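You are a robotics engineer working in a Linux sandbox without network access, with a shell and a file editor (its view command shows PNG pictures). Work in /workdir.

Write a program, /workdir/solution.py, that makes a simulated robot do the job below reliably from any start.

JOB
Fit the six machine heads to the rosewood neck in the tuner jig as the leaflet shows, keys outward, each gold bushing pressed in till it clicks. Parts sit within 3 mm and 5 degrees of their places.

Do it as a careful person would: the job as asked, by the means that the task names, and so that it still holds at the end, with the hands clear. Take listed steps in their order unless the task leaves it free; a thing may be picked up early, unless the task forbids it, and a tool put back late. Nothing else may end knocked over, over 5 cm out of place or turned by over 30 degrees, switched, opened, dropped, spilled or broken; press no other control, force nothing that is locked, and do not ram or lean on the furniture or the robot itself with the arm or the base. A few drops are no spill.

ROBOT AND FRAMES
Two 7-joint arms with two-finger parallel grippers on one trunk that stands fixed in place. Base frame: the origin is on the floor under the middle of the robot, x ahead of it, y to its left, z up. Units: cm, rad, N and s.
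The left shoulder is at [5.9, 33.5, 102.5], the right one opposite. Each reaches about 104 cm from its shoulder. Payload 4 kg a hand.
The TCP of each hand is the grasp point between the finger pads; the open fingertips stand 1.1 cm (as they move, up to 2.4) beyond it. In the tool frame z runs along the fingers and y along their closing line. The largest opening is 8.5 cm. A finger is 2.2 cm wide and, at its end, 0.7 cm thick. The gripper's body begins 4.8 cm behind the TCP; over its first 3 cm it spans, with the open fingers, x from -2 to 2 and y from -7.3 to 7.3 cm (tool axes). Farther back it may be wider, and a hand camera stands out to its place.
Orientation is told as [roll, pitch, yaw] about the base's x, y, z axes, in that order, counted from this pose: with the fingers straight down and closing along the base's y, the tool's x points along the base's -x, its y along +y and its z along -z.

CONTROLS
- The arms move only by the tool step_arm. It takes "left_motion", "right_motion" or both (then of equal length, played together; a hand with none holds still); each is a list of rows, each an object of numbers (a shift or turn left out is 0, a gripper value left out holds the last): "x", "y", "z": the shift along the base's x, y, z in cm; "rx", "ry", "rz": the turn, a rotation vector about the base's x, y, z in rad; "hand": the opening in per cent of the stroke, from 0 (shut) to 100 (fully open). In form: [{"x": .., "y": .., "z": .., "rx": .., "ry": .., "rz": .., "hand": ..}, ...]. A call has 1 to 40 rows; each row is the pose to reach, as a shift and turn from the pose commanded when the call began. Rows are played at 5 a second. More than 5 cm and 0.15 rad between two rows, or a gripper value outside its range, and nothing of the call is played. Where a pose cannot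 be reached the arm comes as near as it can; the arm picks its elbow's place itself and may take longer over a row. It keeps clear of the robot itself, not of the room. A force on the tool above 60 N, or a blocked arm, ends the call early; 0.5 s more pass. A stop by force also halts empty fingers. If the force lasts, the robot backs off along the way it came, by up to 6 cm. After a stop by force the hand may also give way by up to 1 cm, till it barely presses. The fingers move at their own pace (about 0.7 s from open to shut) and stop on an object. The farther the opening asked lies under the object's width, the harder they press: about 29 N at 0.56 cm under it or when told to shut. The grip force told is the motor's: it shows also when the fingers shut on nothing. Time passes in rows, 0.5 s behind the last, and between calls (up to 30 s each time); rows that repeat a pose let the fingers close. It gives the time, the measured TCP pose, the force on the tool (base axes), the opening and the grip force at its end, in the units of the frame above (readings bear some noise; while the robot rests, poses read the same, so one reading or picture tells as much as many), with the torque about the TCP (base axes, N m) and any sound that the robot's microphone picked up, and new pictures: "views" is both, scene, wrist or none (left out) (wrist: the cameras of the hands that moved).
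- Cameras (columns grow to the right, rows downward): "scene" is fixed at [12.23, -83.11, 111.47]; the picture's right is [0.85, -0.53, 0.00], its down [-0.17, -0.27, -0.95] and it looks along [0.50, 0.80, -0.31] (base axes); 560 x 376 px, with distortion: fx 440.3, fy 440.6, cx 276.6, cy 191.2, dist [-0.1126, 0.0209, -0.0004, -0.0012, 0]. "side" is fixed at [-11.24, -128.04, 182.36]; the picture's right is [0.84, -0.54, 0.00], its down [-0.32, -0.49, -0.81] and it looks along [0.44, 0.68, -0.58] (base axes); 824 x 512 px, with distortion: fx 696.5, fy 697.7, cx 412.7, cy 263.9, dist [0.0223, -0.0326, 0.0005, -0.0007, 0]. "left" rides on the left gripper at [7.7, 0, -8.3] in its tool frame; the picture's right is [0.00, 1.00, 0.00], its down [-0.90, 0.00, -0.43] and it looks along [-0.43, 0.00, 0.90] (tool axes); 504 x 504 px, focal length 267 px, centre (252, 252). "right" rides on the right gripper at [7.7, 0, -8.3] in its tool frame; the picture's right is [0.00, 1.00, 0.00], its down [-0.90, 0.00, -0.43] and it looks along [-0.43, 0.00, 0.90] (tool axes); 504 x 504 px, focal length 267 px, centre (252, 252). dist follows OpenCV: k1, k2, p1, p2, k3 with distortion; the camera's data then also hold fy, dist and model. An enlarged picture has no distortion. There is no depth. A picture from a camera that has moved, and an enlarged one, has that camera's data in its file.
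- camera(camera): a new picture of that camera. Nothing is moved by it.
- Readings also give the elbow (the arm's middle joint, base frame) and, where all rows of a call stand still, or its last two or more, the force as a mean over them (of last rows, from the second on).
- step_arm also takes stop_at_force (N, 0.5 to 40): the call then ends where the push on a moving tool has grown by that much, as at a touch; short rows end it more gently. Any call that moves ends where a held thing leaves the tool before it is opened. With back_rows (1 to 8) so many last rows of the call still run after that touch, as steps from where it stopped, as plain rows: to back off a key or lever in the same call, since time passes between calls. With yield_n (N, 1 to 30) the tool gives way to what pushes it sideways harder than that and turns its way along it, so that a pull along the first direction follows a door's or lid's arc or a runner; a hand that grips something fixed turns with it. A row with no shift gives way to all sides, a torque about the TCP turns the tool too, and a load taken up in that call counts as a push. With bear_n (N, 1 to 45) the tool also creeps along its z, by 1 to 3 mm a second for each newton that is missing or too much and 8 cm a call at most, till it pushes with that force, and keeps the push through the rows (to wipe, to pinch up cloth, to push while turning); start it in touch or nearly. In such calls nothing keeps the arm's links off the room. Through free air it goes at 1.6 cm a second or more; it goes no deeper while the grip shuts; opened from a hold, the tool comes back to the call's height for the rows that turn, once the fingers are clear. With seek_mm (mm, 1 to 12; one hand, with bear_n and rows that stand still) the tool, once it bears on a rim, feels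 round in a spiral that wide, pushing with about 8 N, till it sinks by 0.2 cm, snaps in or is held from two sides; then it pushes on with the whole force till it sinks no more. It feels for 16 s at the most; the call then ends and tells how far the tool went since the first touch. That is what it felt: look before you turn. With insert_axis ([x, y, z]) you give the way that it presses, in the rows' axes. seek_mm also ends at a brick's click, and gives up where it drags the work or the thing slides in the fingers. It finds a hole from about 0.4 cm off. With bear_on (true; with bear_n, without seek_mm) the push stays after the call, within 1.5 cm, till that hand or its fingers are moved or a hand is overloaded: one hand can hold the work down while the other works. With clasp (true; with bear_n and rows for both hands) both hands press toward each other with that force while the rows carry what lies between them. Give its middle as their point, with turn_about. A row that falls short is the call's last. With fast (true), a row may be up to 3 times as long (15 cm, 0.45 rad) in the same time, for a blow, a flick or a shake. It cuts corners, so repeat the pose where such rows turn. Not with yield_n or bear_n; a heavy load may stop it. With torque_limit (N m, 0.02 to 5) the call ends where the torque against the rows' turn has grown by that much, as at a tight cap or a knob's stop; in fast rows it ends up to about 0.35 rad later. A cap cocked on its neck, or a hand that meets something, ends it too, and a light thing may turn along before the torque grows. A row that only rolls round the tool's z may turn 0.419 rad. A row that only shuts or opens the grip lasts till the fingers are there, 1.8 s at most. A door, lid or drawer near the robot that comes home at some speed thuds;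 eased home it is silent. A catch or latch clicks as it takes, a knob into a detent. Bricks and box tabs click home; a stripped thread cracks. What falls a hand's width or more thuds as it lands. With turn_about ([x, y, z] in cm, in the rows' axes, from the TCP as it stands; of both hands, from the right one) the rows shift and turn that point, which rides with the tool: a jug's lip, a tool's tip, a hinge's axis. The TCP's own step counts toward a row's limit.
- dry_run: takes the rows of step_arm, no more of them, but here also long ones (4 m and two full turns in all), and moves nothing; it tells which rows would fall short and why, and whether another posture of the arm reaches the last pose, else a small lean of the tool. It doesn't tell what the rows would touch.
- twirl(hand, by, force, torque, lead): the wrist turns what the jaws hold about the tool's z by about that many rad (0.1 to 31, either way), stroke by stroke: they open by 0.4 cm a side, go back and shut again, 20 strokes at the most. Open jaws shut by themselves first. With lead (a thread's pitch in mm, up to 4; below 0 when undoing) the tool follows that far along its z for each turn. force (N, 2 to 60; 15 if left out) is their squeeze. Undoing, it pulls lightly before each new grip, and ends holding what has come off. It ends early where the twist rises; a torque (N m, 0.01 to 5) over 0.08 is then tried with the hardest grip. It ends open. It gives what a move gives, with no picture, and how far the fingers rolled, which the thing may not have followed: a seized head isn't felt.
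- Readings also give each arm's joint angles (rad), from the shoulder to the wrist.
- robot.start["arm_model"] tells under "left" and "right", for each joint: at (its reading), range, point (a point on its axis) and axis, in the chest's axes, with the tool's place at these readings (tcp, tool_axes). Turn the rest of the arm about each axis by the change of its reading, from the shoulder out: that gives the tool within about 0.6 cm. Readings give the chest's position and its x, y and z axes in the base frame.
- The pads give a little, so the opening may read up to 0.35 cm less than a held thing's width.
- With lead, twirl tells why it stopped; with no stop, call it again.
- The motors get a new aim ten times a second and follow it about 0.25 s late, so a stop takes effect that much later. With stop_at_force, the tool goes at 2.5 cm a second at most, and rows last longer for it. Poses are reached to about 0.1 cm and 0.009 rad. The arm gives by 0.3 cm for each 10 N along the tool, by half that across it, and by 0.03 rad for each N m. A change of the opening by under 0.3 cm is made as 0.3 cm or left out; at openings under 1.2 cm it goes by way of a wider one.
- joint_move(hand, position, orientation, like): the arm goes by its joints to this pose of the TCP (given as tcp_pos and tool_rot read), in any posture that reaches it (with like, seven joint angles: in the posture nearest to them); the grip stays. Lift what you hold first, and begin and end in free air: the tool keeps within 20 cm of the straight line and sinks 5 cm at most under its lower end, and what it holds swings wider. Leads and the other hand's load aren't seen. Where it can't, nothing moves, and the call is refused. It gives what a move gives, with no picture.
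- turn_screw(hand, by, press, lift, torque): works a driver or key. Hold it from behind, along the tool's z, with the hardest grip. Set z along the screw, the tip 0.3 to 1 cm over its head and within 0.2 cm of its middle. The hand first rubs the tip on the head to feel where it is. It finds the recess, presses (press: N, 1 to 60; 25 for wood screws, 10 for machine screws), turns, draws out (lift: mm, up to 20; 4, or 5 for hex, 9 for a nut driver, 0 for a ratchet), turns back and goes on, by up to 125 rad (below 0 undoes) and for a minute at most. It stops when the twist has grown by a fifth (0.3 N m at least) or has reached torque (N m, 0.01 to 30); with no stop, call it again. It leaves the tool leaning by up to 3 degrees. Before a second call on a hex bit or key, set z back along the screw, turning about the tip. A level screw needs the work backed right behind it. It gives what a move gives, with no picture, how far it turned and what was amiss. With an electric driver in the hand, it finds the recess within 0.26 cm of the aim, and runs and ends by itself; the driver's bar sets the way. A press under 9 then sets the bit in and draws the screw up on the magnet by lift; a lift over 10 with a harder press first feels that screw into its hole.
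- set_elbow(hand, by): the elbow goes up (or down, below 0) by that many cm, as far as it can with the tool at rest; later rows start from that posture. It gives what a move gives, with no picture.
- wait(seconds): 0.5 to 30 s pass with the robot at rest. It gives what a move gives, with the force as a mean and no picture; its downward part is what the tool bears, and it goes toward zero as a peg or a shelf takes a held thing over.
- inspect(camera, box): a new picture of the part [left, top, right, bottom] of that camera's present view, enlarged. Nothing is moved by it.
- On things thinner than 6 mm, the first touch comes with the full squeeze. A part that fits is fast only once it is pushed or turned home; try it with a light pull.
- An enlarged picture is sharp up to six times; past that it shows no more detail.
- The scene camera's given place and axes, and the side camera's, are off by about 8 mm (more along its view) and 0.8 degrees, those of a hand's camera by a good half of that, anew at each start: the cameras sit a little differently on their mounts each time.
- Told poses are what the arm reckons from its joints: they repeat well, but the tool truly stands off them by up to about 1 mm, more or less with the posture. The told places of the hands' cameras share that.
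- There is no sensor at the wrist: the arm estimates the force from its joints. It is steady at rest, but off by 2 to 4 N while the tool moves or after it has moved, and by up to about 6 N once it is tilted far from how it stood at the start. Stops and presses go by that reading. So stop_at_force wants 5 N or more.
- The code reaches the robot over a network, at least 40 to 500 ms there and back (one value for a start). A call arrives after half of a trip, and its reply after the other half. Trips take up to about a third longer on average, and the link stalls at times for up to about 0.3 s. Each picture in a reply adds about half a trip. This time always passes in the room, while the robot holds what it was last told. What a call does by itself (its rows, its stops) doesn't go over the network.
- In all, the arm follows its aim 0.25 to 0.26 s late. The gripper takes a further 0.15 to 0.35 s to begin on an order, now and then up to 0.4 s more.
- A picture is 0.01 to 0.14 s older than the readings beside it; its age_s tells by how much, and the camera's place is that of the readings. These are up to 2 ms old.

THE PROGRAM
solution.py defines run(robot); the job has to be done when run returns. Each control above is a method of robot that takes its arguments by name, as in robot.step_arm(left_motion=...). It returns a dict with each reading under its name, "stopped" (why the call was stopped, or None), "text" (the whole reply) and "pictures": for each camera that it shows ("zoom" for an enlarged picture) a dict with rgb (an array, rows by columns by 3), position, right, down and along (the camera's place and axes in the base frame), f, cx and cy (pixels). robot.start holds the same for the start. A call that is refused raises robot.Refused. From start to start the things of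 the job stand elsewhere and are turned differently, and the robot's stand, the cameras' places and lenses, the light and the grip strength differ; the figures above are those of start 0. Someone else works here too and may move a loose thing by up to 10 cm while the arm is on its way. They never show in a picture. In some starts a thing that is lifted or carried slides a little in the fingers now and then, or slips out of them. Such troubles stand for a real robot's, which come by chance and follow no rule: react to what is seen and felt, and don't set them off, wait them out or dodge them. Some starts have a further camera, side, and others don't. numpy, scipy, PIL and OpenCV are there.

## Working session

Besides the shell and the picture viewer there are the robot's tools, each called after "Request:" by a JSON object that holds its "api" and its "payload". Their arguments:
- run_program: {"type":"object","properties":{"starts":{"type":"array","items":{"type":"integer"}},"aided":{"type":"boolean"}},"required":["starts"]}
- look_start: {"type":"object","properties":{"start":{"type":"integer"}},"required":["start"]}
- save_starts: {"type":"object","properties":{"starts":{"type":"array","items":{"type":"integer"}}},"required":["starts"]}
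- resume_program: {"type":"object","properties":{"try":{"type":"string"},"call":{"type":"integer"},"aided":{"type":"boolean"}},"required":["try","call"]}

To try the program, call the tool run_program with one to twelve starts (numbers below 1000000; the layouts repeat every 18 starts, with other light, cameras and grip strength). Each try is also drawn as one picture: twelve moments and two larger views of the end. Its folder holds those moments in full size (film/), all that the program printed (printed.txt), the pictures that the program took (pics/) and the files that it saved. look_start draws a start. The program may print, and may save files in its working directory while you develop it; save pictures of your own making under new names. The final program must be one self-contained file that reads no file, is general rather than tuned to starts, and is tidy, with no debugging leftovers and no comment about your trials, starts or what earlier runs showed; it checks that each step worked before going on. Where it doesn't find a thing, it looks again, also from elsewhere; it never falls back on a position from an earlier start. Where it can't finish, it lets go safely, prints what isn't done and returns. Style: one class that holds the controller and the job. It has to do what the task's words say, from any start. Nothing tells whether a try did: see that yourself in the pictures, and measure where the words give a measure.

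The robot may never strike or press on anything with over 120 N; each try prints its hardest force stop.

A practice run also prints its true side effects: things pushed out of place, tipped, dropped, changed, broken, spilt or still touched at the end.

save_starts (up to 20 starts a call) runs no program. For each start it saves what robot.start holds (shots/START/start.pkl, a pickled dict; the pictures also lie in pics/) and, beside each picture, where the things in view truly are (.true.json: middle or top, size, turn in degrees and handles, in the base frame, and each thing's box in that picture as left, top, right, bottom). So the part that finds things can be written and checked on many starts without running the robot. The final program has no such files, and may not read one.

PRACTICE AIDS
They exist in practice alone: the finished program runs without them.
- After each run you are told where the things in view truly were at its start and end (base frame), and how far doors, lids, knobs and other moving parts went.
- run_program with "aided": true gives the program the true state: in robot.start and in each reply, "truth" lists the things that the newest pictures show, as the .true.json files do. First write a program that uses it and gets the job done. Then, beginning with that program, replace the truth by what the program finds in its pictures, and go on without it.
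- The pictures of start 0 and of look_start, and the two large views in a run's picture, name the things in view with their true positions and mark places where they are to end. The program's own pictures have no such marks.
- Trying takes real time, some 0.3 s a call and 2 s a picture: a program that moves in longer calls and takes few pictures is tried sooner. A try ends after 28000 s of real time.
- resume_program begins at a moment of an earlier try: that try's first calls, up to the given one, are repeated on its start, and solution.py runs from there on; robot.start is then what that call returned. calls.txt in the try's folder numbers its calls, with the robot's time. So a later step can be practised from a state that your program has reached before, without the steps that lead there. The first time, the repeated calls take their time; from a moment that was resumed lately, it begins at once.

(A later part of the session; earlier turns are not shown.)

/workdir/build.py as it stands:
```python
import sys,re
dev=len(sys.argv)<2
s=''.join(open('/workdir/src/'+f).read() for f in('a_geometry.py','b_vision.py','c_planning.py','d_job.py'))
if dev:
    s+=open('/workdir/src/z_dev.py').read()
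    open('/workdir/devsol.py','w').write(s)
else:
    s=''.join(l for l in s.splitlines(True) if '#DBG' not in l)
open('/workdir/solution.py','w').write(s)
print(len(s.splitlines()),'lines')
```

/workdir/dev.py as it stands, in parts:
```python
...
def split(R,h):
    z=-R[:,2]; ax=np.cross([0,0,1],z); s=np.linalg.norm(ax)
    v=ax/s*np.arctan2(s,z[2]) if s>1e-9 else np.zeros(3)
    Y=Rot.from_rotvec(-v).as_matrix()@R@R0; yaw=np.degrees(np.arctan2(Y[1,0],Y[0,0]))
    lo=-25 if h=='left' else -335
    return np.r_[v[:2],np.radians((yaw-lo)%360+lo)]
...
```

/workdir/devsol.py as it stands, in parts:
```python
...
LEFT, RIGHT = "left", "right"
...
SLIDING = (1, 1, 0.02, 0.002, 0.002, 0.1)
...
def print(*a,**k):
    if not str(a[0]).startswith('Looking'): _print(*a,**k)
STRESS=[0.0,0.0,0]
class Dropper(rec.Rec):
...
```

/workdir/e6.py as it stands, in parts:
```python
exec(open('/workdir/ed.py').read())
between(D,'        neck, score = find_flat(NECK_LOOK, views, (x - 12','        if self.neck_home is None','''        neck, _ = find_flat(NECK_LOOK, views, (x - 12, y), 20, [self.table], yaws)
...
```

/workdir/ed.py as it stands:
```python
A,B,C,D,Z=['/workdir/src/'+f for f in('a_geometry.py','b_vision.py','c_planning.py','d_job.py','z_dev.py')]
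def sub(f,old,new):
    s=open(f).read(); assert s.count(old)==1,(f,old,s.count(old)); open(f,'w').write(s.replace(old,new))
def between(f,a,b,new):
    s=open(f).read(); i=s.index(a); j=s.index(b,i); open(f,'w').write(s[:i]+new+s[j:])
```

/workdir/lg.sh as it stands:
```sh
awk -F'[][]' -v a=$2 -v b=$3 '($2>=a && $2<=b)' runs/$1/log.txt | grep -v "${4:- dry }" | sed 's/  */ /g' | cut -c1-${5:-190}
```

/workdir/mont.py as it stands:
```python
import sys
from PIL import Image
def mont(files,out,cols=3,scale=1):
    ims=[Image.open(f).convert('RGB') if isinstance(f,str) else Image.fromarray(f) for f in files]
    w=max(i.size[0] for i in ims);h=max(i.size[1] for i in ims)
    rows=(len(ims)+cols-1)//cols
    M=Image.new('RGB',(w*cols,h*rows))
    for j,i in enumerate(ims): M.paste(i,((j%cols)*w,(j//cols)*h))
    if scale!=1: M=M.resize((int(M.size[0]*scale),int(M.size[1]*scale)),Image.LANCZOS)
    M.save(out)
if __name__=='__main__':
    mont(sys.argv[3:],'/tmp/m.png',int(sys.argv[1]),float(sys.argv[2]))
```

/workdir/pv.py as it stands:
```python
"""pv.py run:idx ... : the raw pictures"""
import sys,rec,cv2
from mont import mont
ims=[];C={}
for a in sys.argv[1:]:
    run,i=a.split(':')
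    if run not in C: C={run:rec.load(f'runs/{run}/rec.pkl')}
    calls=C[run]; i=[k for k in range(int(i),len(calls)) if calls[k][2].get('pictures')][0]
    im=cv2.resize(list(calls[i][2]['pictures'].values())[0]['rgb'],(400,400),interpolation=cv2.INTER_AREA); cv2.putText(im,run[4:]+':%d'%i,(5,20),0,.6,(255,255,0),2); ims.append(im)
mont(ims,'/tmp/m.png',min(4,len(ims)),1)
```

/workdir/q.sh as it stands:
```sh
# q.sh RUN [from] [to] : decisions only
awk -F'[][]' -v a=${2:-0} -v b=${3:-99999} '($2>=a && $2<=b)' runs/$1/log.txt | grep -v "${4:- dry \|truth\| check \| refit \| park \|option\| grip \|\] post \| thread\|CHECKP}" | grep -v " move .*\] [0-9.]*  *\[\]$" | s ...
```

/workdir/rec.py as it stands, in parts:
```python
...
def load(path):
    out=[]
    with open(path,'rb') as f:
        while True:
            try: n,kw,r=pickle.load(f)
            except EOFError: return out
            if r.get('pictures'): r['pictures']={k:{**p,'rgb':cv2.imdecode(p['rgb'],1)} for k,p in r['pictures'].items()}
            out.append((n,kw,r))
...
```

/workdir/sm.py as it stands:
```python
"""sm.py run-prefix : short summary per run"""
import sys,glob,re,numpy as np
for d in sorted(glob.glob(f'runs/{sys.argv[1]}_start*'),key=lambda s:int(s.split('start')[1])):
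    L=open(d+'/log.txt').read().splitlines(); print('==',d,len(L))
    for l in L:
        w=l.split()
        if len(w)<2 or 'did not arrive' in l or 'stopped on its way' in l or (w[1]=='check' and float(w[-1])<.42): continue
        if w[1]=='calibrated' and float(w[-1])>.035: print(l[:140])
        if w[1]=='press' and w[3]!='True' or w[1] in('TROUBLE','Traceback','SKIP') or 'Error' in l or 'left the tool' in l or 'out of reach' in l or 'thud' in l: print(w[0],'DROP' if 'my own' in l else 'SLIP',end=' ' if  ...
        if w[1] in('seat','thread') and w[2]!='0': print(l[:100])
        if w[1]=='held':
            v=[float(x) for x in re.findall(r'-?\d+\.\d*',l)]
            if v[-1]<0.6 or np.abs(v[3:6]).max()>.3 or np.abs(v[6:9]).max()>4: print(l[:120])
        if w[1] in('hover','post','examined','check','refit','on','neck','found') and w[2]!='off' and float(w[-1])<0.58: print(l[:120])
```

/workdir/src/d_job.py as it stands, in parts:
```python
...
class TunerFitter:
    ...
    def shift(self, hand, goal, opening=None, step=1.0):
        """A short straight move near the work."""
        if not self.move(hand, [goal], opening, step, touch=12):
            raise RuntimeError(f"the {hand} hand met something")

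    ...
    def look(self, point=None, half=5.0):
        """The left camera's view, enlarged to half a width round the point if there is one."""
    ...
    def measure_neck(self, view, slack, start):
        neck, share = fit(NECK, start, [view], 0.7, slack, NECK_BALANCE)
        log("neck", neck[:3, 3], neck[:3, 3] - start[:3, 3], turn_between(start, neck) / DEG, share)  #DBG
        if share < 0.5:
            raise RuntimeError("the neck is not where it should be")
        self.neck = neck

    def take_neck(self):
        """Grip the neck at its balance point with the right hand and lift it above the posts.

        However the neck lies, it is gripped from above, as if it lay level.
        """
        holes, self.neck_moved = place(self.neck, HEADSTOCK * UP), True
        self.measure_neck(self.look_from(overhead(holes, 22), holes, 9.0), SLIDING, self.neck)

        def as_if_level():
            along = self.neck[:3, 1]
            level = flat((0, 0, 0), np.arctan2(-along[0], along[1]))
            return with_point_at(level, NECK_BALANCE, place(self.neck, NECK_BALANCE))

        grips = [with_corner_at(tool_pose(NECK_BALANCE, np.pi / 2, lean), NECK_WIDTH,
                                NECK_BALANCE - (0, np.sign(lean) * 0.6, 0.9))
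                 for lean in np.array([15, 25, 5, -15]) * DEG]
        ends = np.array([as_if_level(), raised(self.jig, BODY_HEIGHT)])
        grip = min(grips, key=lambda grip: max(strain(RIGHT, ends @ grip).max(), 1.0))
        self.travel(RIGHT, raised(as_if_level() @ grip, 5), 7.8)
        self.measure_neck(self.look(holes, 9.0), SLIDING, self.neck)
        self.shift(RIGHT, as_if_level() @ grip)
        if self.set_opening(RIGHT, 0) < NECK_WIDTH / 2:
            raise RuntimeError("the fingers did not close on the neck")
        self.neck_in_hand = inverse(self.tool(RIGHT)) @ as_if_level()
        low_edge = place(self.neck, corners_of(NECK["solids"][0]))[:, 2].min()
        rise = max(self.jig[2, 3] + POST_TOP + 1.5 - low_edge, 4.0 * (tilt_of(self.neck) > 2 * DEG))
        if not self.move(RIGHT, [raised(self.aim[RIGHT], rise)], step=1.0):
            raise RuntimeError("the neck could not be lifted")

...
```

View /tmp/m.png

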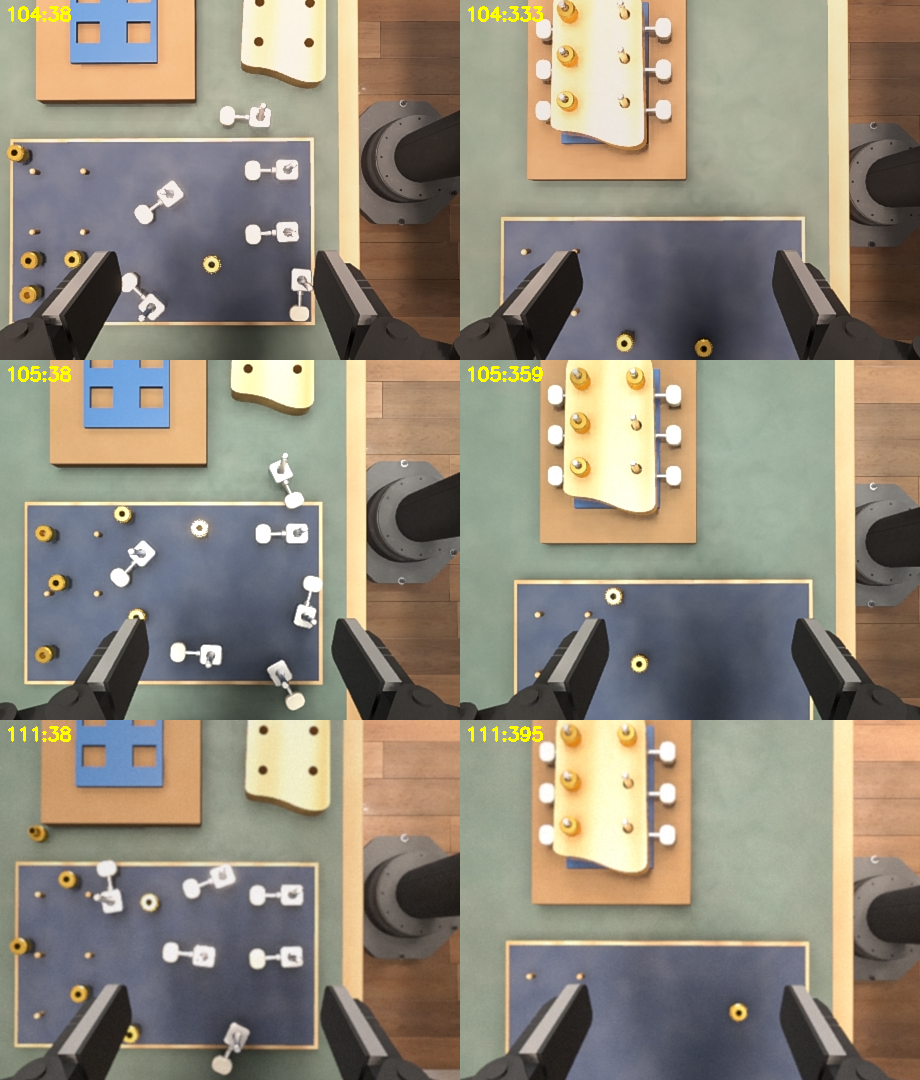

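```bash
cd /workdir && grep -H "has been moved\|did not close" runs/*/log.txt | cut -c1-110; n=$(grep "did not close" runs/014_start3/log.txt | head -1 | tr -d '[' | cut -d']' -f1); bash lg.sh 014_start3 $((n-8)) $((n+1)) " dry " 200 | grep -v option | tail -12; bash q.sh 014_start3 $((n+1)) $((n+40)) | grep "bushings\|examined" | head -3; python3 - <<'E'
import cv2,glob,json,numpy as np
for r,c in((104,284),(105,310),(111,345)):
    fs=sorted(glob.glob(f'/workdir/runs/026_start{r}/pics/*zoom*.json'))
    idx=lambda f:int(f.split('/')[-1].split('_')[0])
    out=[]
    for f in fs:
        if idx(f)>c:
            j=json.load(open(f)); p=np.array(j['position']); a=np.array(j['along']); d=a+np.array(j['right'])*(j.get('width',504)/2-j['cx'])/j['f']+np.array(j['down'])*(j.get('height',504)/2-j['cy'])/j['f']
            q=p+d*(76-p[2])/d[2]
            if q[1]>4 and abs(p[2]-95)<1.5: out.append((idx(f),q[:2].round(0).tolist()))
    print(r,out[:14:3])
E
```

```text
runs/014_start10/log.txt:[243] TROUBLE a bushing has been moved
runs/014_start3/log.txt:[406] TROUBLE the fingers did not close on a bushing
runs/019_start17/log.txt:[119] TROUBLE the fingers did not close on a bushing 
runs/019_start17/log.txt:[193] TROUBLE the fingers did not close on a bushing 
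runs/023_start8/log.txt:[46] TROUBLE the fingers did not close on a machine head 
runs/025_start34/log.txt:[525] TROUBLE the fingers did not close on a bushing 
[398] move left [64.08 17.31 84.66] [0.03 0. 0.05] [-0.08 0.05 -0.03] [-0.7, -0.3, 1.0] 8.51 []
[399] truth [('gold b', [65.6, 13.3, 75.6], 0, -22.0)]
[400] move left [66.29 13.78 85.5 ] [ 0.02 0.02 -0.05] [ 0.02 -0.03 0.1 ] [0.0, 1.2, -1.5] 8.51 []
[401] truth [('gold b', [65.6, 13.3, 75.6], 0, -22.0)]
[401] examined bushing [65.57 13.33 74.84] 0.00 -0.00 0.80
[403] move left [65.67 13.35 82.78] [-0.01 -0.07 0.02] [0.09 0.12 0.04] [-0.1, 1.0, -1.7] 2.75 []
[404] truth [('gold b', [65.6, 13.3, 75.6], 0, -22.0)]
[404] hover [-0.04 -0.01 0. ] 0.73
[405] move left [65.63 13.34 77.77] [-0.02 0.02 -0.02] [0.07 0.23 0.04] [-0.6, 1.1, 2.2] 2.75 []
[406] grip left 0 0.00 None [-0.6, 1.1, 2.2] []
[406] TROUBLE the fingers did not close on a bushing
[407] grip left 2.40 2.39 None [-0.7, 1.0, 2.3] []
[423] bushings [(array([66. , 19. , 76.2]), 0.46), (array([49.3, 24.5, 74.4]), 0.26), (array([69.5, -1.2, 78.3]), 0.21)] board [68.48 15.45 74.83] neck [73.05 -8.14 76.71
[429] examined bushing [66.07 19.08 74.88] 0.00 0.01 0.80
104 [(306, [77.0, 23.0]), (342, [76.0, 27.0]), (370, [71.0, 24.0]), (399, [64.0, 23.0])]
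105 [(332, [66.0, 14.0]), (368, [70.0, 19.0]), (396, [73.0, 13.0])]
111 [(368, [70.0, 11.0]), (404, [60.0, 13.0]), (435, [71.0, 23.0])]
```

```bash
cd /workdir && python3 - <<'E'
import cv2,glob,json,numpy as np
from mont import mont
fs=sorted(glob.glob(f'/workdir/runs/026_start113/pics/*zoom*.png'))
idx=lambda f:int(f.split('/')[-1].split('_')[0])
print([idx(f) for f in fs if 50<idx(f)<135])
sel=[f for f in fs if 70<idx(f)<125]
ims=[]
for f in [sel[2],sel[4],sel[5],sel[6],sel[-4],sel[-3]]:
    im=cv2.resize(cv2.imread(f)[...,::-1].copy(),(400,400),interpolation=cv2.INTER_AREA); cv2.putText(im,f'{idx(f)}',(5,20),0,.6,(255,255,0),2); ims.append(im)
mont(ims,'/tmp/m.png',3,1)
E
```

```text
[52, 55, 58, 65, 66, 69, 74, 76, 78, 84, 91, 92, 96, 97, 100, 101, 105, 106, 110, 111, 114, 115, 119, 120, 123, 124, 128, 129, 132, 133]
```

View /tmp/m.png

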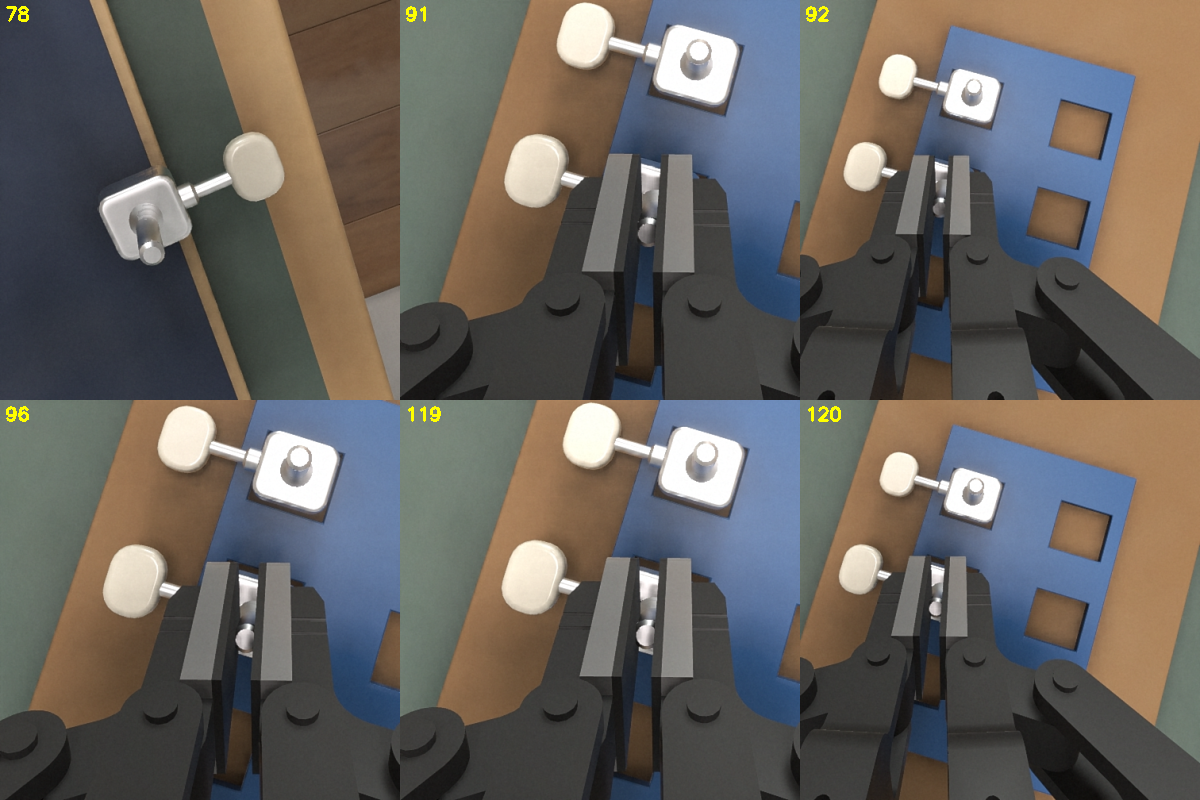

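```bash
cd /workdir && python3 - <<'E'
exec(open('/workdir/ed.py').read())
sub(D,'''        self.shift(RIGHT, as_if_level() @ grip)
        if self.set_opening''','''        self.shift(RIGHT, as_if_level() @ grip)
        self.measure_neck(self.look(holes, 9.0), SLIDING, self.neck)
        if self.set_opening''')
sub(Z,'STRESS=[0.0,0.0,0]','STRESS=[0.2,0.3,4]')
E
python3 build.py
```

```text
1813 lines
```

Request:
{"api": "run_program", "payload": {"starts": [40,41,42,43,45,46,47,48]}}

```text
start 40: the program ran to its end; ended at 1020 s after 627 calls; force stops 0; side effects: none; picture: runs/028_start40/film.png
truly, at the start (base frame, cm): tuner jig middle [73.0, -21.5, 76.0], turned -90.0 degrees; rosewood neck middle [56.2, -25.3, 75.3], turned -94.0 degrees; machine head middle [57.5, 26.6, 76.9], turned -86.0 degrees; machine head middle [57.5, 20.6, 76.9], turned -86.0 degrees; machine head middle [57.5, 14.5, 76.9], turned -90.0 degrees; machine head middle [65.5, 12.0, 76.9], turned -11.0 degrees; machine head middle [66.6, 19.0, 76.9], turned 113.0 degrees; machine head middle [58.3, 9.4, 76.0], turned -99.0 degrees; gold bushing middle [71.8, 17.6, 75.6], turned 69.0 degrees; gold bushing middle [78.8, 11.2, 75.6], turned 3.0 degrees; gold bushing middle [72.4, 10.2, 74.7], turned 159.0 degrees; gold bushing middle [82.5, 29.3, 75.6], turned 49.0 degrees; gold bushing middle [72.1, 28.9, 75.6], turned -2.0 degrees; gold bushing middle [81.0, 14.5, 75.6], turned 180.0 degrees; tuner board middle [68.5, 20.5, 74.9], turned -90.0 degrees; grey t-shirt middle [66.5, 45.6, 78.1], its own corners (two of the hem, then the upper outer ends) [[52.9, 50.0, 74.2], [66.5, 47.4, 74.1], [57.9, 37.9, 74.3], [59.5, 53.4, 74.1]], the middle of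 its top edge [80.4, 44.7, 74.9], 13% lying open
truly, at the end (base frame, cm): tuner jig middle [73.0, -21.5, 76.0], turned -90.0 degrees; rosewood neck middle [72.9, -22.4, 78.0], turned -90.0 degrees; machine head middle [76.9, -7.2, 77.4], turned -90.0 degrees; machine head middle [69.0, 0.7, 77.4], turned 90.0 degrees; machine head middle [76.9, -3.3, 77.4], turned -90.0 degrees; machine head middle [76.9, 0.7, 77.4], turned -90.0 degrees; machine head middle [69.0, -7.3, 77.4], turned 91.0 degrees; machine head middle [69.0, -3.3, 77.4], turned 90.0 degrees; gold bushing middle [75.4, 0.7, 78.2], turned 38.0 degrees; gold bushing middle [75.4, -3.3, 78.2], turned -7.0 degrees; gold bushing middle [70.4, -7.3, 78.2], turned -142.0 degrees; gold bushing middle [70.4, 0.7, 78.2], turned 2.0 degrees; gold bushing middle [70.4, -3.3, 78.2], turned -69.0 degrees; gold bushing middle [75.4, -7.3, 78.2], turned 167.0 degrees; grey t-shirt middle [66.5, 45.6, 78.1], its own corners (two of the hem, then the upper outer ends) [[52.9, 50.0, 74.2], [66.5, 47.4, 74.1], [57.9, 37.9, 74.3], [59.5, 53.4, 74.1]], the middle of its top edge [80.4, 44.7, 74.9], 13% lying open; tuner board middle [68.5, 20.5, 74.9], turned -90.0 degrees
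Done. Machine heads in their pockets: 6 of 6. Neck laid over the posts: yes. Bushings pressed in: 6 of 6. Hands clear: yes.

start 41: the program ran to its end; ended at 2247 s after 1529 calls; force stops 0; side effects: none; picture: runs/028_start41/film.png
truly, at the start (base frame, cm): tuner jig middle [73.0, -26.5, 76.0], turned -90.0 degrees; rosewood neck middle [54.9, -28.2, 75.3], turned -92.0 degrees; machine head middle [57.2, 22.0, 76.9], turned -86.0 degrees; machine head middle [52.2, 17.6, 76.9], turned 94.0 degrees; machine head middle [57.2, 9.9, 76.9], turned -90.0 degrees; machine head middle [65.7, 21.8, 76.9], turned -93.0 degrees; machine head middle [66.9, 16.7, 76.9], turned 171.0 degrees; machine head middle [65.2, 10.8, 76.9], turned 88.0 degrees; gold bushing middle [71.3, 15.6, 75.6], turned -147.0 degrees; gold bushing middle [57.3, 4.3, 74.7], turned -103.0 degrees; gold bushing middle [73.8, 9.9, 75.6], turned 24.0 degrees; gold bushing middle [80.7, 21.9, 75.6], turned 180.0 degrees; gold bushing middle [82.6, 14.0, 75.6], turned 83.0 degrees; gold bushing middle [80.4, 19.0, 75.6], turned -8.0 degrees; tuner board middle [68.2, 15.9, 74.9], turned -90.0 degrees; grey t-shirt middle [66.5, 40.6, 78.1], its own corners (two of the hem, then the upper outer ends) [[52.9, 45.0, 74.2], [66.5, 42.4, 74.1], [57.9, 32.9, 74.3], [59.5, 48.4, 74.1]], the middle of its top edge [80.4, 39.7, 74.9], 13% lying open
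truly, at the end (base frame, cm): tuner jig middle [73.0, -26.5, 76.0], turned -90.0 degrees; rosewood neck middle [72.9, -27.3, 78.0], turned -90.0 degrees; machine head middle [76.9, -12.2, 77.4], turned -90.0 degrees; machine head middle [69.0, -4.2, 77.4], turned 90.0 degrees; machine head middle [69.0, -8.2, 77.4], turned 91.0 degrees; machine head middle [76.9, -8.2, 77.4], turned -90.0 degrees; machine head middle [76.9, -4.2, 77.4], turned -90.0 degrees; machine head middle [69.0, -12.2, 77.4], turned 91.0 degrees; gold bushing middle [75.4, -4.2, 78.2], turned 172.0 degrees; gold bushing middle [70.4, -8.2, 78.2], turned -56.0 degrees; gold bushing middle [70.4, -12.2, 78.2], turned -13.0 degrees; gold bushing middle [75.4, -12.2, 78.2], turned 117.0 degrees; gold bushing middle [70.4, -12.2, 79.6], turned -58.0 degrees; gold bushing middle [75.4, -8.2, 78.2], turned 31.0 degrees; grey t-shirt middle [65.5, 40.2, 77.7], its own corners (two of the hem, then the upper outer ends) [[52.9, 45.0, 74.2], [66.6, 42.3, 74.1], [57.8, 32.9, 74.1], [59.5, 48.4, 74.1]], the middle of its top edge [80.5, 39.7, 74.9], 14% lying open; tuner board middle [68.2, 15.9, 74.9], turned -90.0 degrees
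Not done. Machine heads in their pockets: 6 of 6. Neck laid over the posts: yes. Bushings pressed in: 5 of 6. Hands clear: yes.

start 42: the program ran to its end; ended at 1107 s after 641 calls; force stops 0; side effects: none; picture: runs/028_start42/film.png
truly, at the start (base frame, cm): tuner jig middle [73.0, -21.5, 76.0], turned -90.0 degrees; rosewood neck middle [58.6, -22.8, 75.3], turned -90.0 degrees; machine head middle [57.5, 26.6, 76.9], turned -86.0 degrees; machine head middle [57.5, 20.6, 76.9], turned -86.0 degrees; machine head middle [50.0, 10.9, 75.0], turned 60.0 degrees; machine head middle [66.0, 26.4, 76.9], turned -93.0 degrees; machine head middle [72.5, 19.9, 76.9], turned -3.0 degrees; machine head middle [58.2, 14.4, 76.9], turned 97.0 degrees; gold bushing middle [68.7, 22.6, 75.6], turned -153.0 degrees; gold bushing middle [58.7, 9.7, 74.7], turned 0.0 degrees; gold bushing middle [76.3, 17.2, 75.6], turned -14.0 degrees; gold bushing middle [77.7, 28.7, 75.6], turned 19.0 degrees; gold bushing middle [83.0, 19.7, 75.6], turned 164.0 degrees; gold bushing middle [81.0, 14.5, 75.6], turned 180.0 degrees; tuner board middle [68.5, 20.5, 74.9], turned -90.0 degrees; grey t-shirt middle [66.5, 45.6, 78.1], its own corners (two of the hem, then the upper outer ends) [[52.9, 50.0, 74.2], [66.5, 47.4, 74.1], [57.9, 37.9, 74.3], [59.5, 53.4, 74.1]], the middle of its top edge [80.4, 44.7, 74.9], 13% lying open
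truly, at the end (base frame, cm): tuner jig middle [73.0, -21.5, 76.0], turned -90.0 degrees; rosewood neck middle [72.9, -22.4, 78.0], turned -90.0 degrees; machine head middle [76.9, 0.7, 77.4], turned -91.0 degrees; machine head middle [77.0, -3.2, 77.4], turned -91.0 degrees; machine head middle [69.0, -3.3, 77.4], turned 92.0 degrees; machine head middle [77.0, -7.2, 77.4], turned -91.0 degrees; machine head middle [69.0, 0.8, 77.4], turned 90.0 degrees; machine head middle [69.0, -7.2, 77.4], turned 90.0 degrees; gold bushing middle [70.4, -3.2, 78.2], turned -122.0 degrees; gold bushing middle [75.4, 0.8, 78.2], turned 86.0 degrees; gold bushing middle [70.4, -7.2, 78.2], turned -97.0 degrees; gold bushing middle [70.4, 0.8, 78.2], turned -58.0 degrees; gold bushing middle [75.4, -3.2, 78.2], turned 135.0 degrees; gold bushing middle [75.4, -7.2, 78.2], turned 169.0 degrees; grey t-shirt middle [66.5, 45.6, 78.1], its own corners (two of the hem, then the upper outer ends) [[52.9, 50.0, 74.2], [66.5, 47.4, 74.1], [57.9, 37.9, 74.3], [59.5, 53.4, 74.1]], the middle of its top edge [80.4, 44.7, 74.9], 13% lying open; tuner board middle [68.5, 20.5, 74.9], turned -90.0 degrees
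Done. Machine heads in their pockets: 6 of 6. Neck laid over the posts: yes. Bushings pressed in: 6 of 6. Hands clear: yes.

start 43: the program ran to its end; ended at 965 s after 536 calls; force stops 0; side effects: none; picture: runs/028_start43/film.png
truly, at the start (base frame, cm): tuner jig middle [73.0, -11.5, 76.0], turned -90.0 degrees; rosewood neck middle [55.8, -15.4, 75.3], turned -91.0 degrees; machine head middle [55.6, 39.5, 76.9], turned -79.0 degrees; machine head middle [57.1, 31.3, 76.9], turned -86.0 degrees; machine head middle [55.4, 23.3, 76.9], turned 127.0 degrees; machine head middle [65.7, 37.0, 76.9], turned -94.0 degrees; machine head middle [65.6, 32.4, 76.9], turned -96.0 degrees; machine head middle [69.7, 18.8, 75.4], turned -94.0 degrees; gold bushing middle [61.0, 18.8, 74.7], turned 142.0 degrees; gold bushing middle [73.0, 25.2, 75.6], turned 61.0 degrees; gold bushing middle [70.9, 28.8, 75.6], turned 145.0 degrees; gold bushing middle [80.7, 37.0, 75.6], turned 179.0 degrees; gold bushing middle [82.5, 30.4, 75.6], turned -129.0 degrees; gold bushing middle [79.6, 22.3, 75.6], turned 120.0 degrees; grey t-shirt middle [66.5, 55.6, 78.1], its own corners (two of the hem, then the upper outer ends) [[52.9, 60.0, 74.2], [66.5, 57.4, 74.1], [57.9, 47.9, 74.3], [59.5, 63.4, 74.1]], the middle of its top edge [80.5, 54.7, 74.9], 13% lying open; tuner board middle [68.2, 31.1, 74.9], turned -91.0 degrees
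truly, at the end (base frame, cm): tuner jig middle [73.0, -11.5, 76.0], turned -90.0 degrees; rosewood neck middle [73.0, -12.3, 78.0], turned -90.0 degrees; machine head middle [77.0, 6.7, 77.4], turned -91.0 degrees; machine head middle [69.1, 2.8, 77.4], turned 90.0 degrees; machine head middle [77.0, 10.7, 77.4], turned -91.0 degrees; machine head middle [69.1, 6.8, 77.4], turned 89.0 degrees; machine head middle [77.0, 2.8, 77.4], turned -91.0 degrees; machine head middle [69.1, 10.8, 77.4], turned 88.0 degrees; gold bushing middle [70.5, 10.8, 78.2], turned 141.0 degrees; gold bushing middle [75.5, 10.8, 78.2], turned 50.0 degrees; gold bushing middle [70.5, 2.8, 78.2], turned 137.0 degrees; gold bushing middle [75.5, 2.8, 78.2], turned 163.0 degrees; gold bushing middle [75.5, 6.8, 78.2], turned -135.0 degrees; gold bushing middle [70.5, 6.8, 78.2], turned 131.0 degrees; tuner board middle [68.1, 31.1, 74.9], turned -91.0 degrees; grey t-shirt middle [66.5, 55.6, 78.1], its own corners (two of the hem, then the upper outer ends) [[52.9, 60.0, 74.2], [66.5, 57.4, 74.1], [57.9, 47.9, 74.3], [59.5, 63.4, 74.1]], the middle of its top edge [80.5, 54.7, 74.9], 13% lying open
Done. Machine heads in their pockets: 6 of 6. Neck laid over the posts: yes. Bushings pressed in: 6 of 6. Hands clear: yes.

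start 45: the program ran to its end; ended at 1150 s after 621 calls; force stops 0; side effects: none; picture: runs/028_start45/film.png
truly, at the start (base frame, cm): tuner jig middle [73.0, -21.5, 76.0], turned -90.0 degrees; rosewood neck middle [56.0, -21.8, 75.3], turned -86.0 degrees; machine head middle [56.7, 27.8, 76.9], turned -84.0 degrees; machine head middle [56.8, 21.8, 76.9], turned -84.0 degrees; machine head middle [56.3, 16.8, 76.9], turned -123.0 degrees; machine head middle [67.6, 28.0, 76.9], turned -37.0 degrees; machine head middle [63.5, 17.3, 76.9], turned 75.0 degrees; machine head middle [76.8, 21.4, 76.9], turned 19.0 degrees; gold bushing middle [70.6, 10.6, 74.7], turned -67.0 degrees; gold bushing middle [64.1, 9.5, 74.7], turned 158.0 degrees; gold bushing middle [71.9, 20.3, 75.6], turned 145.0 degrees; gold bushing middle [81.3, 25.5, 75.6], turned 76.0 degrees; gold bushing middle [62.5, 29.4, 75.6], turned -140.0 degrees; gold bushing middle [80.5, 16.2, 75.6], turned -179.0 degrees; tuner board middle [67.8, 21.9, 74.9], turned -89.0 degrees; grey t-shirt middle [66.5, 45.6, 78.1], its own corners (two of the hem, then the upper outer ends) [[52.9, 50.0, 74.2], [66.5, 47.4, 74.1], [57.9, 37.9, 74.3], [59.5, 53.4, 74.1]], the middle of its top edge [80.4, 44.7, 74.9], 13% lying open
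truly, at the end (base frame, cm): tuner jig middle [73.0, -21.5, 76.0], turned -90.0 degrees; rosewood neck middle [73.0, -22.4, 78.0], turned -90.0 degrees; machine head middle [76.9, -3.3, 77.4], turned -90.0 degrees; machine head middle [76.9, 0.7, 77.4], turned -90.0 degrees; machine head middle [77.0, -7.3, 77.4], turned -89.0 degrees; machine head middle [69.0, -7.3, 77.4], turned 89.0 degrees; machine head middle [69.0, 0.7, 77.4], turned 89.0 degrees; machine head middle [69.0, -3.3, 77.4], turned 89.0 degrees; gold bushing middle [70.4, 0.7, 78.2], turned 5.0 degrees; gold bushing middle [70.4, -3.3, 78.2], turned 141.0 degrees; gold bushing middle [70.4, -7.3, 78.2], turned 133.0 degrees; gold bushing middle [75.4, 0.7, 78.2], turned 85.0 degrees; gold bushing middle [75.4, -3.3, 78.2], turned -119.0 degrees; gold bushing middle [75.4, -7.3, 78.2], turned 156.0 degrees; grey t-shirt middle [66.5, 45.6, 78.1], its own corners (two of the hem, then the upper outer ends) [[52.9, 50.0, 74.2], [66.5, 47.4, 74.1], [57.9, 37.9, 74.3], [59.5, 53.4, 74.1]], the middle of its top edge [80.4, 44.7, 74.9], 13% lying open; tuner board middle [67.8, 22.0, 74.9], turned -89.0 degrees
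Done. Machine heads in their pockets: 6 of 6. Neck laid over the posts: yes. Bushings pressed in: 6 of 6. Hands clear: yes.

start 46: the program ran to its end; ended at 1321 s after 609 calls; force stops 0; side effects: none; picture: runs/028_start46/film.png
truly, at the start (base frame, cm): tuner jig middle [73.0, -6.5, 76.0], turned -90.0 degrees; rosewood neck middle [57.1, -6.7, 75.3], turned -86.0 degrees; machine head middle [57.5, 41.6, 76.9], turned -86.0 degrees; machine head middle [57.5, 35.6, 76.9], turned -86.0 degrees; machine head middle [57.5, 29.5, 76.9], turned -90.0 degrees; machine head middle [72.9, 35.5, 76.9], turned -83.0 degrees; machine head middle [71.3, 28.9, 76.9], turned -169.0 degrees; machine head middle [66.0, 29.5, 76.9], turned -92.0 degrees; gold bushing middle [63.9, 36.5, 75.6], turned 21.0 degrees; gold bushing middle [71.0, 39.3, 75.6], turned 64.0 degrees; gold bushing middle [61.2, 23.3, 74.7], turned 77.0 degrees; gold bushing middle [79.9, 33.2, 75.6], turned 8.0 degrees; gold bushing middle [83.0, 37.0, 75.6], turned 164.0 degrees; gold bushing middle [74.5, 43.2, 75.6], turned -136.0 degrees; grey t-shirt middle [66.5, 60.6, 78.1], its own corners (two of the hem, then the upper outer ends) [[52.9, 65.0, 74.2], [66.5, 62.4, 74.1], [57.9, 52.9, 74.3], [59.5, 68.5, 74.1]], the middle of its top edge [80.4, 59.7, 74.9], 13% lying open; tuner board middle [68.5, 35.5, 74.9], turned -90.0 degrees
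truly, at the end (base frame, cm): tuner jig middle [73.0, -6.5, 76.0], turned -90.0 degrees; rosewood neck middle [73.0, -7.4, 78.0], turned -90.0 degrees; machine head middle [77.0, 7.7, 77.4], turned -90.0 degrees; machine head middle [69.1, 11.8, 77.4], turned 89.0 degrees; machine head middle [69.1, 15.8, 77.4], turned 90.0 degrees; machine head middle [77.0, 11.8, 77.4], turned -89.0 degrees; machine head middle [77.1, 15.8, 77.4], turned -90.0 degrees; machine head middle [69.1, 7.7, 77.4], turned 90.0 degrees; gold bushing middle [75.6, 11.7, 78.2], turned -8.0 degrees; gold bushing middle [70.6, 7.7, 78.2], turned 50.0 degrees; gold bushing middle [70.6, 15.7, 78.2], turned 112.0 degrees; gold bushing middle [75.6, 7.7, 78.2], turned 51.0 degrees; gold bushing middle [70.6, 11.7, 78.2], turned 145.0 degrees; gold bushing middle [75.6, 15.7, 78.2], turned -105.0 degrees; tuner board middle [68.5, 35.5, 74.9], turned -90.0 degrees; grey t-shirt middle [66.5, 60.6, 78.1], its own corners (two of the hem, then the upper outer ends) [[52.9, 65.0, 74.2], [66.5, 62.4, 74.1], [57.9, 52.9, 74.3], [59.5, 68.5, 74.1]], the middle of its top edge [80.4, 59.7, 74.9], 13% lying open
Done. Machine heads in their pockets: 6 of 6. Neck laid over the posts: yes. Bushings pressed in: 6 of 6. Hands clear: yes.

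start 47: the program ran to its end; ended at 851 s after 502 calls; force stops 0; side effects: none; picture: runs/028_start47/film.png
truly, at the start (base frame, cm): tuner jig middle [73.0, -11.5, 76.0], turned -90.0 degrees; rosewood neck middle [56.0, -15.7, 75.3], turned -89.0 degrees; machine head middle [57.5, 36.6, 76.9], turned -86.0 degrees; machine head middle [57.5, 30.6, 76.9], turned -86.0 degrees; machine head middle [57.5, 24.5, 76.9], turned -90.0 degrees; machine head middle [66.0, 36.4, 76.9], turned -93.0 degrees; machine head middle [69.7, 27.9, 76.9], turned 106.0 degrees; machine head middle [67.7, 21.0, 76.9], turned -115.0 degrees; gold bushing middle [62.6, 31.8, 75.6], turned -59.0 degrees; gold bushing middle [75.1, 28.3, 75.6], turned -30.0 degrees; gold bushing middle [58.0, 18.8, 74.7], turned 77.0 degrees; gold bushing middle [81.0, 36.5, 75.6], turned 180.0 degrees; gold bushing middle [76.8, 39.2, 75.6], turned -72.0 degrees; gold bushing middle [81.0, 24.5, 75.6], turned 180.0 degrees; grey t-shirt middle [66.5, 55.6, 78.1], its own corners (two of the hem, then the upper outer ends) [[52.9, 60.0, 74.2], [66.5, 57.4, 74.1], [57.9, 47.9, 74.3], [59.5, 63.4, 74.1]], the middle of its top edge [80.5, 54.7, 74.9], 13% lying open; tuner board middle [68.5, 30.5, 74.9], turned -90.0 degrees
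truly, at the end (base frame, cm): tuner jig middle [73.0, -11.5, 76.0], turned -90.0 degrees; rosewood neck middle [72.9, -12.4, 78.0], turned -90.0 degrees; machine head middle [77.0, 10.7, 77.4], turned -90.0 degrees; machine head middle [77.0, 6.7, 77.4], turned -89.0 degrees; machine head middle [77.0, 2.8, 77.4], turned -88.0 degrees; machine head middle [69.1, 6.8, 77.4], turned 89.0 degrees; machine head middle [69.1, 2.7, 77.4], turned 90.0 degrees; machine head middle [69.1, 10.8, 77.4], turned 90.0 degrees; gold bushing middle [70.5, 6.7, 78.2], turned -84.0 degrees; gold bushing middle [75.5, 10.7, 78.2], turned 13.0 degrees; gold bushing middle [70.5, 10.7, 78.2], turned 19.0 degrees; gold bushing middle [75.5, 2.7, 78.2], turned 151.0 degrees; gold bushing middle [70.5, 2.7, 78.2], turned -129.0 degrees; gold bushing middle [75.5, 6.7, 78.2], turned -174.0 degrees; tuner board middle [68.5, 30.5, 74.9], turned -90.0 degrees; grey t-shirt middle [66.5, 55.6, 78.1], its own corners (two of the hem, then the upper outer ends) [[52.9, 60.0, 74.2], [66.5, 57.4, 74.1], [57.9, 47.9, 74.3], [59.5, 63.4, 74.1]], the middle of its top edge [80.5, 54.7, 74.9], 13% lying open
Done. Machine heads in their pockets: 6 of 6. Neck laid over the posts: yes. Bushings pressed in: 6 of 6. Hands clear: yes.

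start 48: the program ran to its end; ended at 1009 s after 594 calls; force stops 0; side effects: none; picture: runs/028_start48/film.png
truly, at the start (base frame, cm): tuner jig middle [73.0, -16.5, 76.0], turned -90.0 degrees; rosewood neck middle [56.5, -16.9, 75.3], turned -89.0 degrees; machine head middle [57.5, 31.6, 76.9], turned -86.0 degrees; machine head middle [56.3, 23.8, 76.9], turned -131.0 degrees; machine head middle [53.3, 16.7, 76.9], turned 142.0 degrees; machine head middle [68.9, 31.9, 76.9], turned -114.0 degrees; machine head middle [65.3, 25.7, 76.9], turned 145.0 degrees; machine head middle [71.5, 19.8, 76.9], turned 31.0 degrees; gold bushing middle [60.1, 13.8, 74.7], turned 132.0 degrees; gold bushing middle [66.8, 18.3, 75.6], turned 80.0 degrees; gold bushing middle [71.7, 25.2, 75.6], turned 11.0 degrees; gold bushing middle [81.0, 31.5, 75.6], turned 180.0 degrees; gold bushing middle [81.0, 25.5, 75.6], turned 180.0 degrees; gold bushing middle [79.9, 21.5, 75.6], turned 94.0 degrees; tuner board middle [68.5, 25.5, 74.9], turned -90.0 degrees
truly, at the end (base frame, cm): tuner jig middle [73.0, -16.5, 76.0], turned -90.0 degrees; rosewood neck middle [73.0, -17.4, 78.0], turned -90.0 degrees; machine head middle [76.9, 1.8, 77.4], turned -89.0 degrees; machine head middle [69.0, 5.7, 77.4], turned 90.0 degrees; machine head middle [69.0, 1.7, 77.4], turned 89.0 degrees; machine head middle [69.0, -2.3, 77.4], turned 92.0 degrees; machine head middle [76.9, -2.3, 77.4], turned -90.0 degrees; machine head middle [76.9, 5.7, 77.4], turned -90.0 degrees; gold bushing middle [70.4, 1.7, 78.2], turned 144.0 degrees; gold bushing middle [70.4, 5.7, 78.2], turned 61.0 degrees; gold bushing middle [70.4, -2.3, 78.2], turned -6.0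 degrees; gold bushing middle [75.4, 1.7, 78.2], turned 165.0 degrees; gold bushing middle [75.4, -2.3, 78.2], turned 171.0 degrees; gold bushing middle [75.4, 5.7, 78.2], turned 143.0 degrees; tuner board middle [68.5, 25.5, 74.9], turned -90.0 degrees; grey t-shirt middle [66.5, 50.6, 78.1], its own corners (two of the hem, then the upper outer ends) [[52.9, 55.0, 74.2], [66.5, 52.4, 74.1], [57.9, 42.9, 74.3], [59.5, 58.4, 74.1]], the middle of its top edge [80.5, 49.7, 74.9], 13% lying open
Done. Machine heads in their pockets: 6 of 6. Neck laid over the posts: yes. Bushings pressed in: 6 of 6. Hands clear: yes.
```

```bash
cd /workdir && python3 sm.py 028 | awk '/^==/{p=($2!~/start41/)} p' | cut -c1-140 | grep -v "held\|hover" | head -50; echo; grep -n "CHECKPOINT\|TROUBLE\|left the tool\| pinch \| drag \|examined\|\] bushings" runs/028_start41/log.txt | awk -F'[][]' '$2>380 && $2<800' | sed 's/^[0-9]*://; s/array//g; s/  */ /g' | cut -c1-170
```

```text
== runs/028_start40 1081
[295] seat 1 [ 0.01 -0.04  0.42]
[299] seat 1 [ 0.06 -0.07  0.41]
[303] seat 1 [ 0.09 -0.06  0.4 ]
[307] seat 1 [ 0.07 -0.06  0.41]
[311] seat 1 [ 0.11 -0.09  0.43]
[315] seat 1 [ 0.06 -0.07  0.44]
[319] seat 1 [ 0.12 -0.06  0.42]
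[323] seat 1 [0.02 0.02 0.4 ]
[323] TROUBLE a machine head does not go into its pocket  
== runs/028_start42 976
[435] seat 1 [ 0.02 -0.03  0.31]
[439] seat 1 [-0.04 -0.03 -0.08]
== runs/028_start43 923
[51] DROP [233] DROP [233] TROUBLE the neck has left the fingers  
[262] DROP [262] TROUBLE the neck could not be carried back  
[423] DROP == runs/028_start45 886
[82] seat 1 [-0.02 -0.05  0.29]
[86] seat 1 [ 0.06 -0.04  0.25]
[101] SLIP
[226] DROP [226] TROUBLE the neck has left the fingers  
[254] DROP [254] TROUBLE the neck could not be lifted  
[282] DROP [282] TROUBLE the neck could not be lifted  
[352] DROP [352] TROUBLE the neck has left the fingers  
== runs/028_start46 1290
[49] DROP [84] DROP [178] DROP [215] DROP [224] check 3 [ 0.13 -0.02 -0.09] [ 2.28 -6.38  5.61] 0.42
[284] examined machine head [66.88 -9.91 77.88] 128.59 -82.20 0.34
[284] TROUBLE a machine head was not found where it was thou ght to be 
[333] seat 1 [ 0.1  -0.    0.47]
[337] seat 1 [0.03 0.05 0.38]
[341] seat 1 [ 0.1  -0.04  0.45]
[345] seat 1 [ 0.06 -0.01  0.42]
[349] seat 1 [ 0.12 -0.07  0.43]
[353] seat 1 [ 0.07 -0.04  0.36]
[357] seat 1 [ 0.03 -0.01  0.41]
[361] seat 1 [0.02 0.04 0.38]
[361] TROUBLE a machine head does not go into its pocket  
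[459] on post [-0.05 -0.05  0.12] 0.53
[487] on post [-0.09 -0.05  0.12] 0.53
[568] on post [-0.18  0.09  0.09] 0.56
== runs/028_start47 1052
[130] DROP [184] DROP [425] DROP == runs/028_start48 1069
[111] DROP [120] check 3 [ 0.11 -0.04 -0.43] [-6.3  -3.01 -1.39] 0.43
[278] TROUBLE the machine head sits badly in the fingers  
[399] TROUBLE a bushing has been moved  

[399] bushings [(([82.8, 14. , 75.9]), 0.42), (([82.8, 20.2, 74.8]), 0.4), (([57.3, 4.5, 75.2]), 0.34), (([73.8, 10. , 76.2]), 0.32), (([71.3, 15.7, 75.9]), 0.29), (([82.
[399] CHECKPOINT [0, 1, 2, 3, 4, 5] True [0]
[405] examined bushing [82.55 14.08 74.9 ] 0.00 0.00 0.80
[411] move left [73.03 1.76 83.59] [ 0.02 -0. 0.05] [ 0.13 -0. 0.18] [1.3, -0.1, 1.0] 0.00 the held thing left the tool (my own drop) []
[411] TROUBLE the left hand did not arrive: the held thing left the tool (my own drop) 
[434] bushings [(([73.8, 10. , 76.2]), 0.43), (([82.5, 20.2, 75.5]), 0.42), (([71.3, 15.5, 76.2]), 0.34), (([57. , 4.5, 74.8]), 0.24), (([73.5, 3.5, 75.2]), 0.22), (([73.
[434] CHECKPOINT [0, 1, 2, 3, 4, 5] True [0]
[440] examined bushing [73.77 9.93 74.87] 0.00 0.00 0.80
[446] move left [72.98 1.84 83.67] [-0.01 -0.03 -0.02] [ 0.2 -0.03 0.08] [1.0, 0.6, 1.5] 0.00 the held thing left the tool (my own drop) []
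[446] TROUBLE the left hand did not arrive: the held thing left the tool (my own drop) 
[469] bushings [(([82.5, 20.2, 75.5]), 0.47), (([71.3, 15.5, 76.2]), 0.36), (([73.5, 4. , 74.8]), 0.27), (([57.3, 4.5, 74.8]), 0.24), (([83.5, 20.5, 75.5]), 0.14), (([73.
[469] CHECKPOINT [0, 1, 2, 3, 4, 5] True [0]
[475] examined bushing [82.55 20.44 76.31] 179.99 -2.57 0.81
[486] CHECKPOINT [0, 1, 2, 3, 4, 5] True [0]
[492] examined bushing [64.51 11.25 75.67] 93.39 -27.57 0.71
[514] CHECKPOINT [0, 1, 2, 3, 4, 5] True [0, 1]
[520] examined bushing [71.27 15.6 74.89] 0.01 -0.01 0.78
[541] CHECKPOINT [0, 1, 2, 3, 4, 5] True [0, 1, 2]
[547] examined bushing [73.73 5.68 74.76] 92.61 -20.16 0.68
[557] CHECKPOINT [0, 1, 2, 3, 4, 5] True [0, 1, 2]
[563] examined bushing [65.22 13.21 75.65] 93.20 3.02 0.67
[584] CHECKPOINT [0, 1, 2, 3, 4, 5] True [0, 1, 2, 3]
[590] examined bushing [57.28 4.35 74.01] 0.00 -0.00 0.82
[606] TROUBLE a bushing is not on its post 
[636] bushings [] board [68.21 15.94 74.89] neck [72.88 -8.22 76.71]
[636] CHECKPOINT [0, 1, 2, 3, 4, 5] True [0, 1, 2, 3, 4]
[650] bushings [(([ 69.6, -13. , 78.7]), 0.1), (([ 70.6, -13. , 79.4]), 0.09)] board [68.19 15.89 74.88] neck [72.88 -8.22 76.71]
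[656] examined bushing [0. 0. 0.] 0.00 0.00 0.00
[662] examined bushing [0. 0. 0.] 0.00 0.00 0.00
[662] TROUBLE a bushing was not found where it was thought to be 
[685] bushings [(([49.4, 32.5, 74.5]), 0.08)] board [68.15 15.89 74.89] neck [72.88 -8.22 76.7 ]
[685] CHECKPOINT [0, 1, 2, 3, 4, 5] True [0, 1, 2, 3, 4]
[691] examined bushing [0. 0. 0.] 0.00 0.00 0.00
[691] TROUBLE a bushing was not found where it was thought to be 
[714] bushings [] board [68.16 15.96 74.89] neck [72.89 -8.2 76.69]
[714] CHECKPOINT [0, 1, 2, 3, 4, 5] True [0, 1, 2, 3, 4]
[728] bushings [(([ 70.6, -12.7, 79.7]), 0.09), (([69.6, -9. , 78. ]), 0.09)] board [68.19 15.89 74.9 ] neck [72.89 -8.2 76.69]
[734] examined bushing [0. 0. 0.] 0.00 0.00 0.00
[740] examined bushing [0. 0. 0.] 0.00 0.00 0.00
[740] TROUBLE a bushing was not found where it was thought to be 
[763] bushings [(([49.4, 32.5, 74.5]), 0.08)] board [68.14 15.9 74.89] neck [72.9 -8.23 76.69]
[763] CHECKPOINT [0, 1, 2, 3, 4, 5] True [0, 1, 2, 3, 4]
[769] examined bushing [0. 0. 0.] 0.00 0.00 0.00
[769] TROUBLE a bushing was not found where it was thought to be 
[792] bushings [(([69.6, -7.7, 77.6]), 0.09)] board [68.18 15.93 74.89] neck [72.88 -8.21 76.69]
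[792] CHECKPOINT [0, 1, 2, 3, 4, 5] True [0, 1, 2, 3, 4]
[798] examined bushing [0. 0. 0.] 0.00 0.00 0.00
[798] TROUBLE a bushing was not found where it was thought to be 
```

```bash
cd /workdir && bash q.sh 028_start41 446 455 " dry \|option" | grep "check"; bash q.sh 028_start41 564 625 " dry \|option" | grep -v "move\| grip " | head -44; python3 pv.py 028_start41:453 028_start41:578 028_start41:596 028_start41:606
```

```text
[455] check 0 [0.03 0.03 0. ] 0.72
[455] check 1 [0.03 0.01 0.04] 0.33
[455] check 2 [-0.05 0.01 -0.04] 0.33
[455] check 3 [ 0. 0.05 -0.07] 0.34
[455] check 4 [ 0.08 -0.09 -0.11] 0.35
[455] check 5 [ 0.13 0.02 -0.05] 0.33
[566] hover [-0.01 -0.1 0. ] 0.55
[571] held [ 0.5 -0. 2.26] [ 0. -0.06 -0. ] [0.08 0. 0.01] 0.66
[572] post [ 0.03 0.05 -0. ] 0.72
[574] thread 0 0.03
[575] threaded 0.00
[579] on post [-0.06 0.01 0.11] 0.55
[582] press 28 True -0.83 1.48
[584] CHECKPOINT [0, 1, 2, 3, 4, 5] True [0, 1, 2, 3]
[590] examined bushing [57.28 4.35 74.01] 0.00 -0.00 0.82
[593] hover [-0.01 0.02 0. ] 0.71
[598] held [-0.68 0. 1.76] [-0.12 0.07 0.05] [ 0.1 0.16 -0.03] 0.92
[599] post [-0.11 0.09 0. ] 0.78
[601] thread 0 -0.00
[602] threaded -0.07
[606] on post [ 0.09 -0.16 0.1 ] 0.42
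[606] TROUBLE a bushing is not on its post 
[609] park left [ 54.98 29.98 105.03] [0.082, 0.232, 0.014, 1.625, 0.019, 0.981, -0.082]
[615] refit jig [-0.13 0.05 0. ] -0.22 0.83
[615] check 0 [-0.02 0.03 0.04] 0.73
[615] check 1 [-0.01 0.04 0.04] 0.74
[615] check 2 [-0.01 0.05 0.03] 0.71
[615] check 3 [-0.05 0.05 0.03] 0.56
[615] check 4 [-0.01 0.04 0.14] 0.74
[617] on post [-0.15 0.14 0.09] 0.69
[620] press 28 True -0.04 0.92
[622] check 5 [ 0.14 0.01 -0.03] 0.33
```

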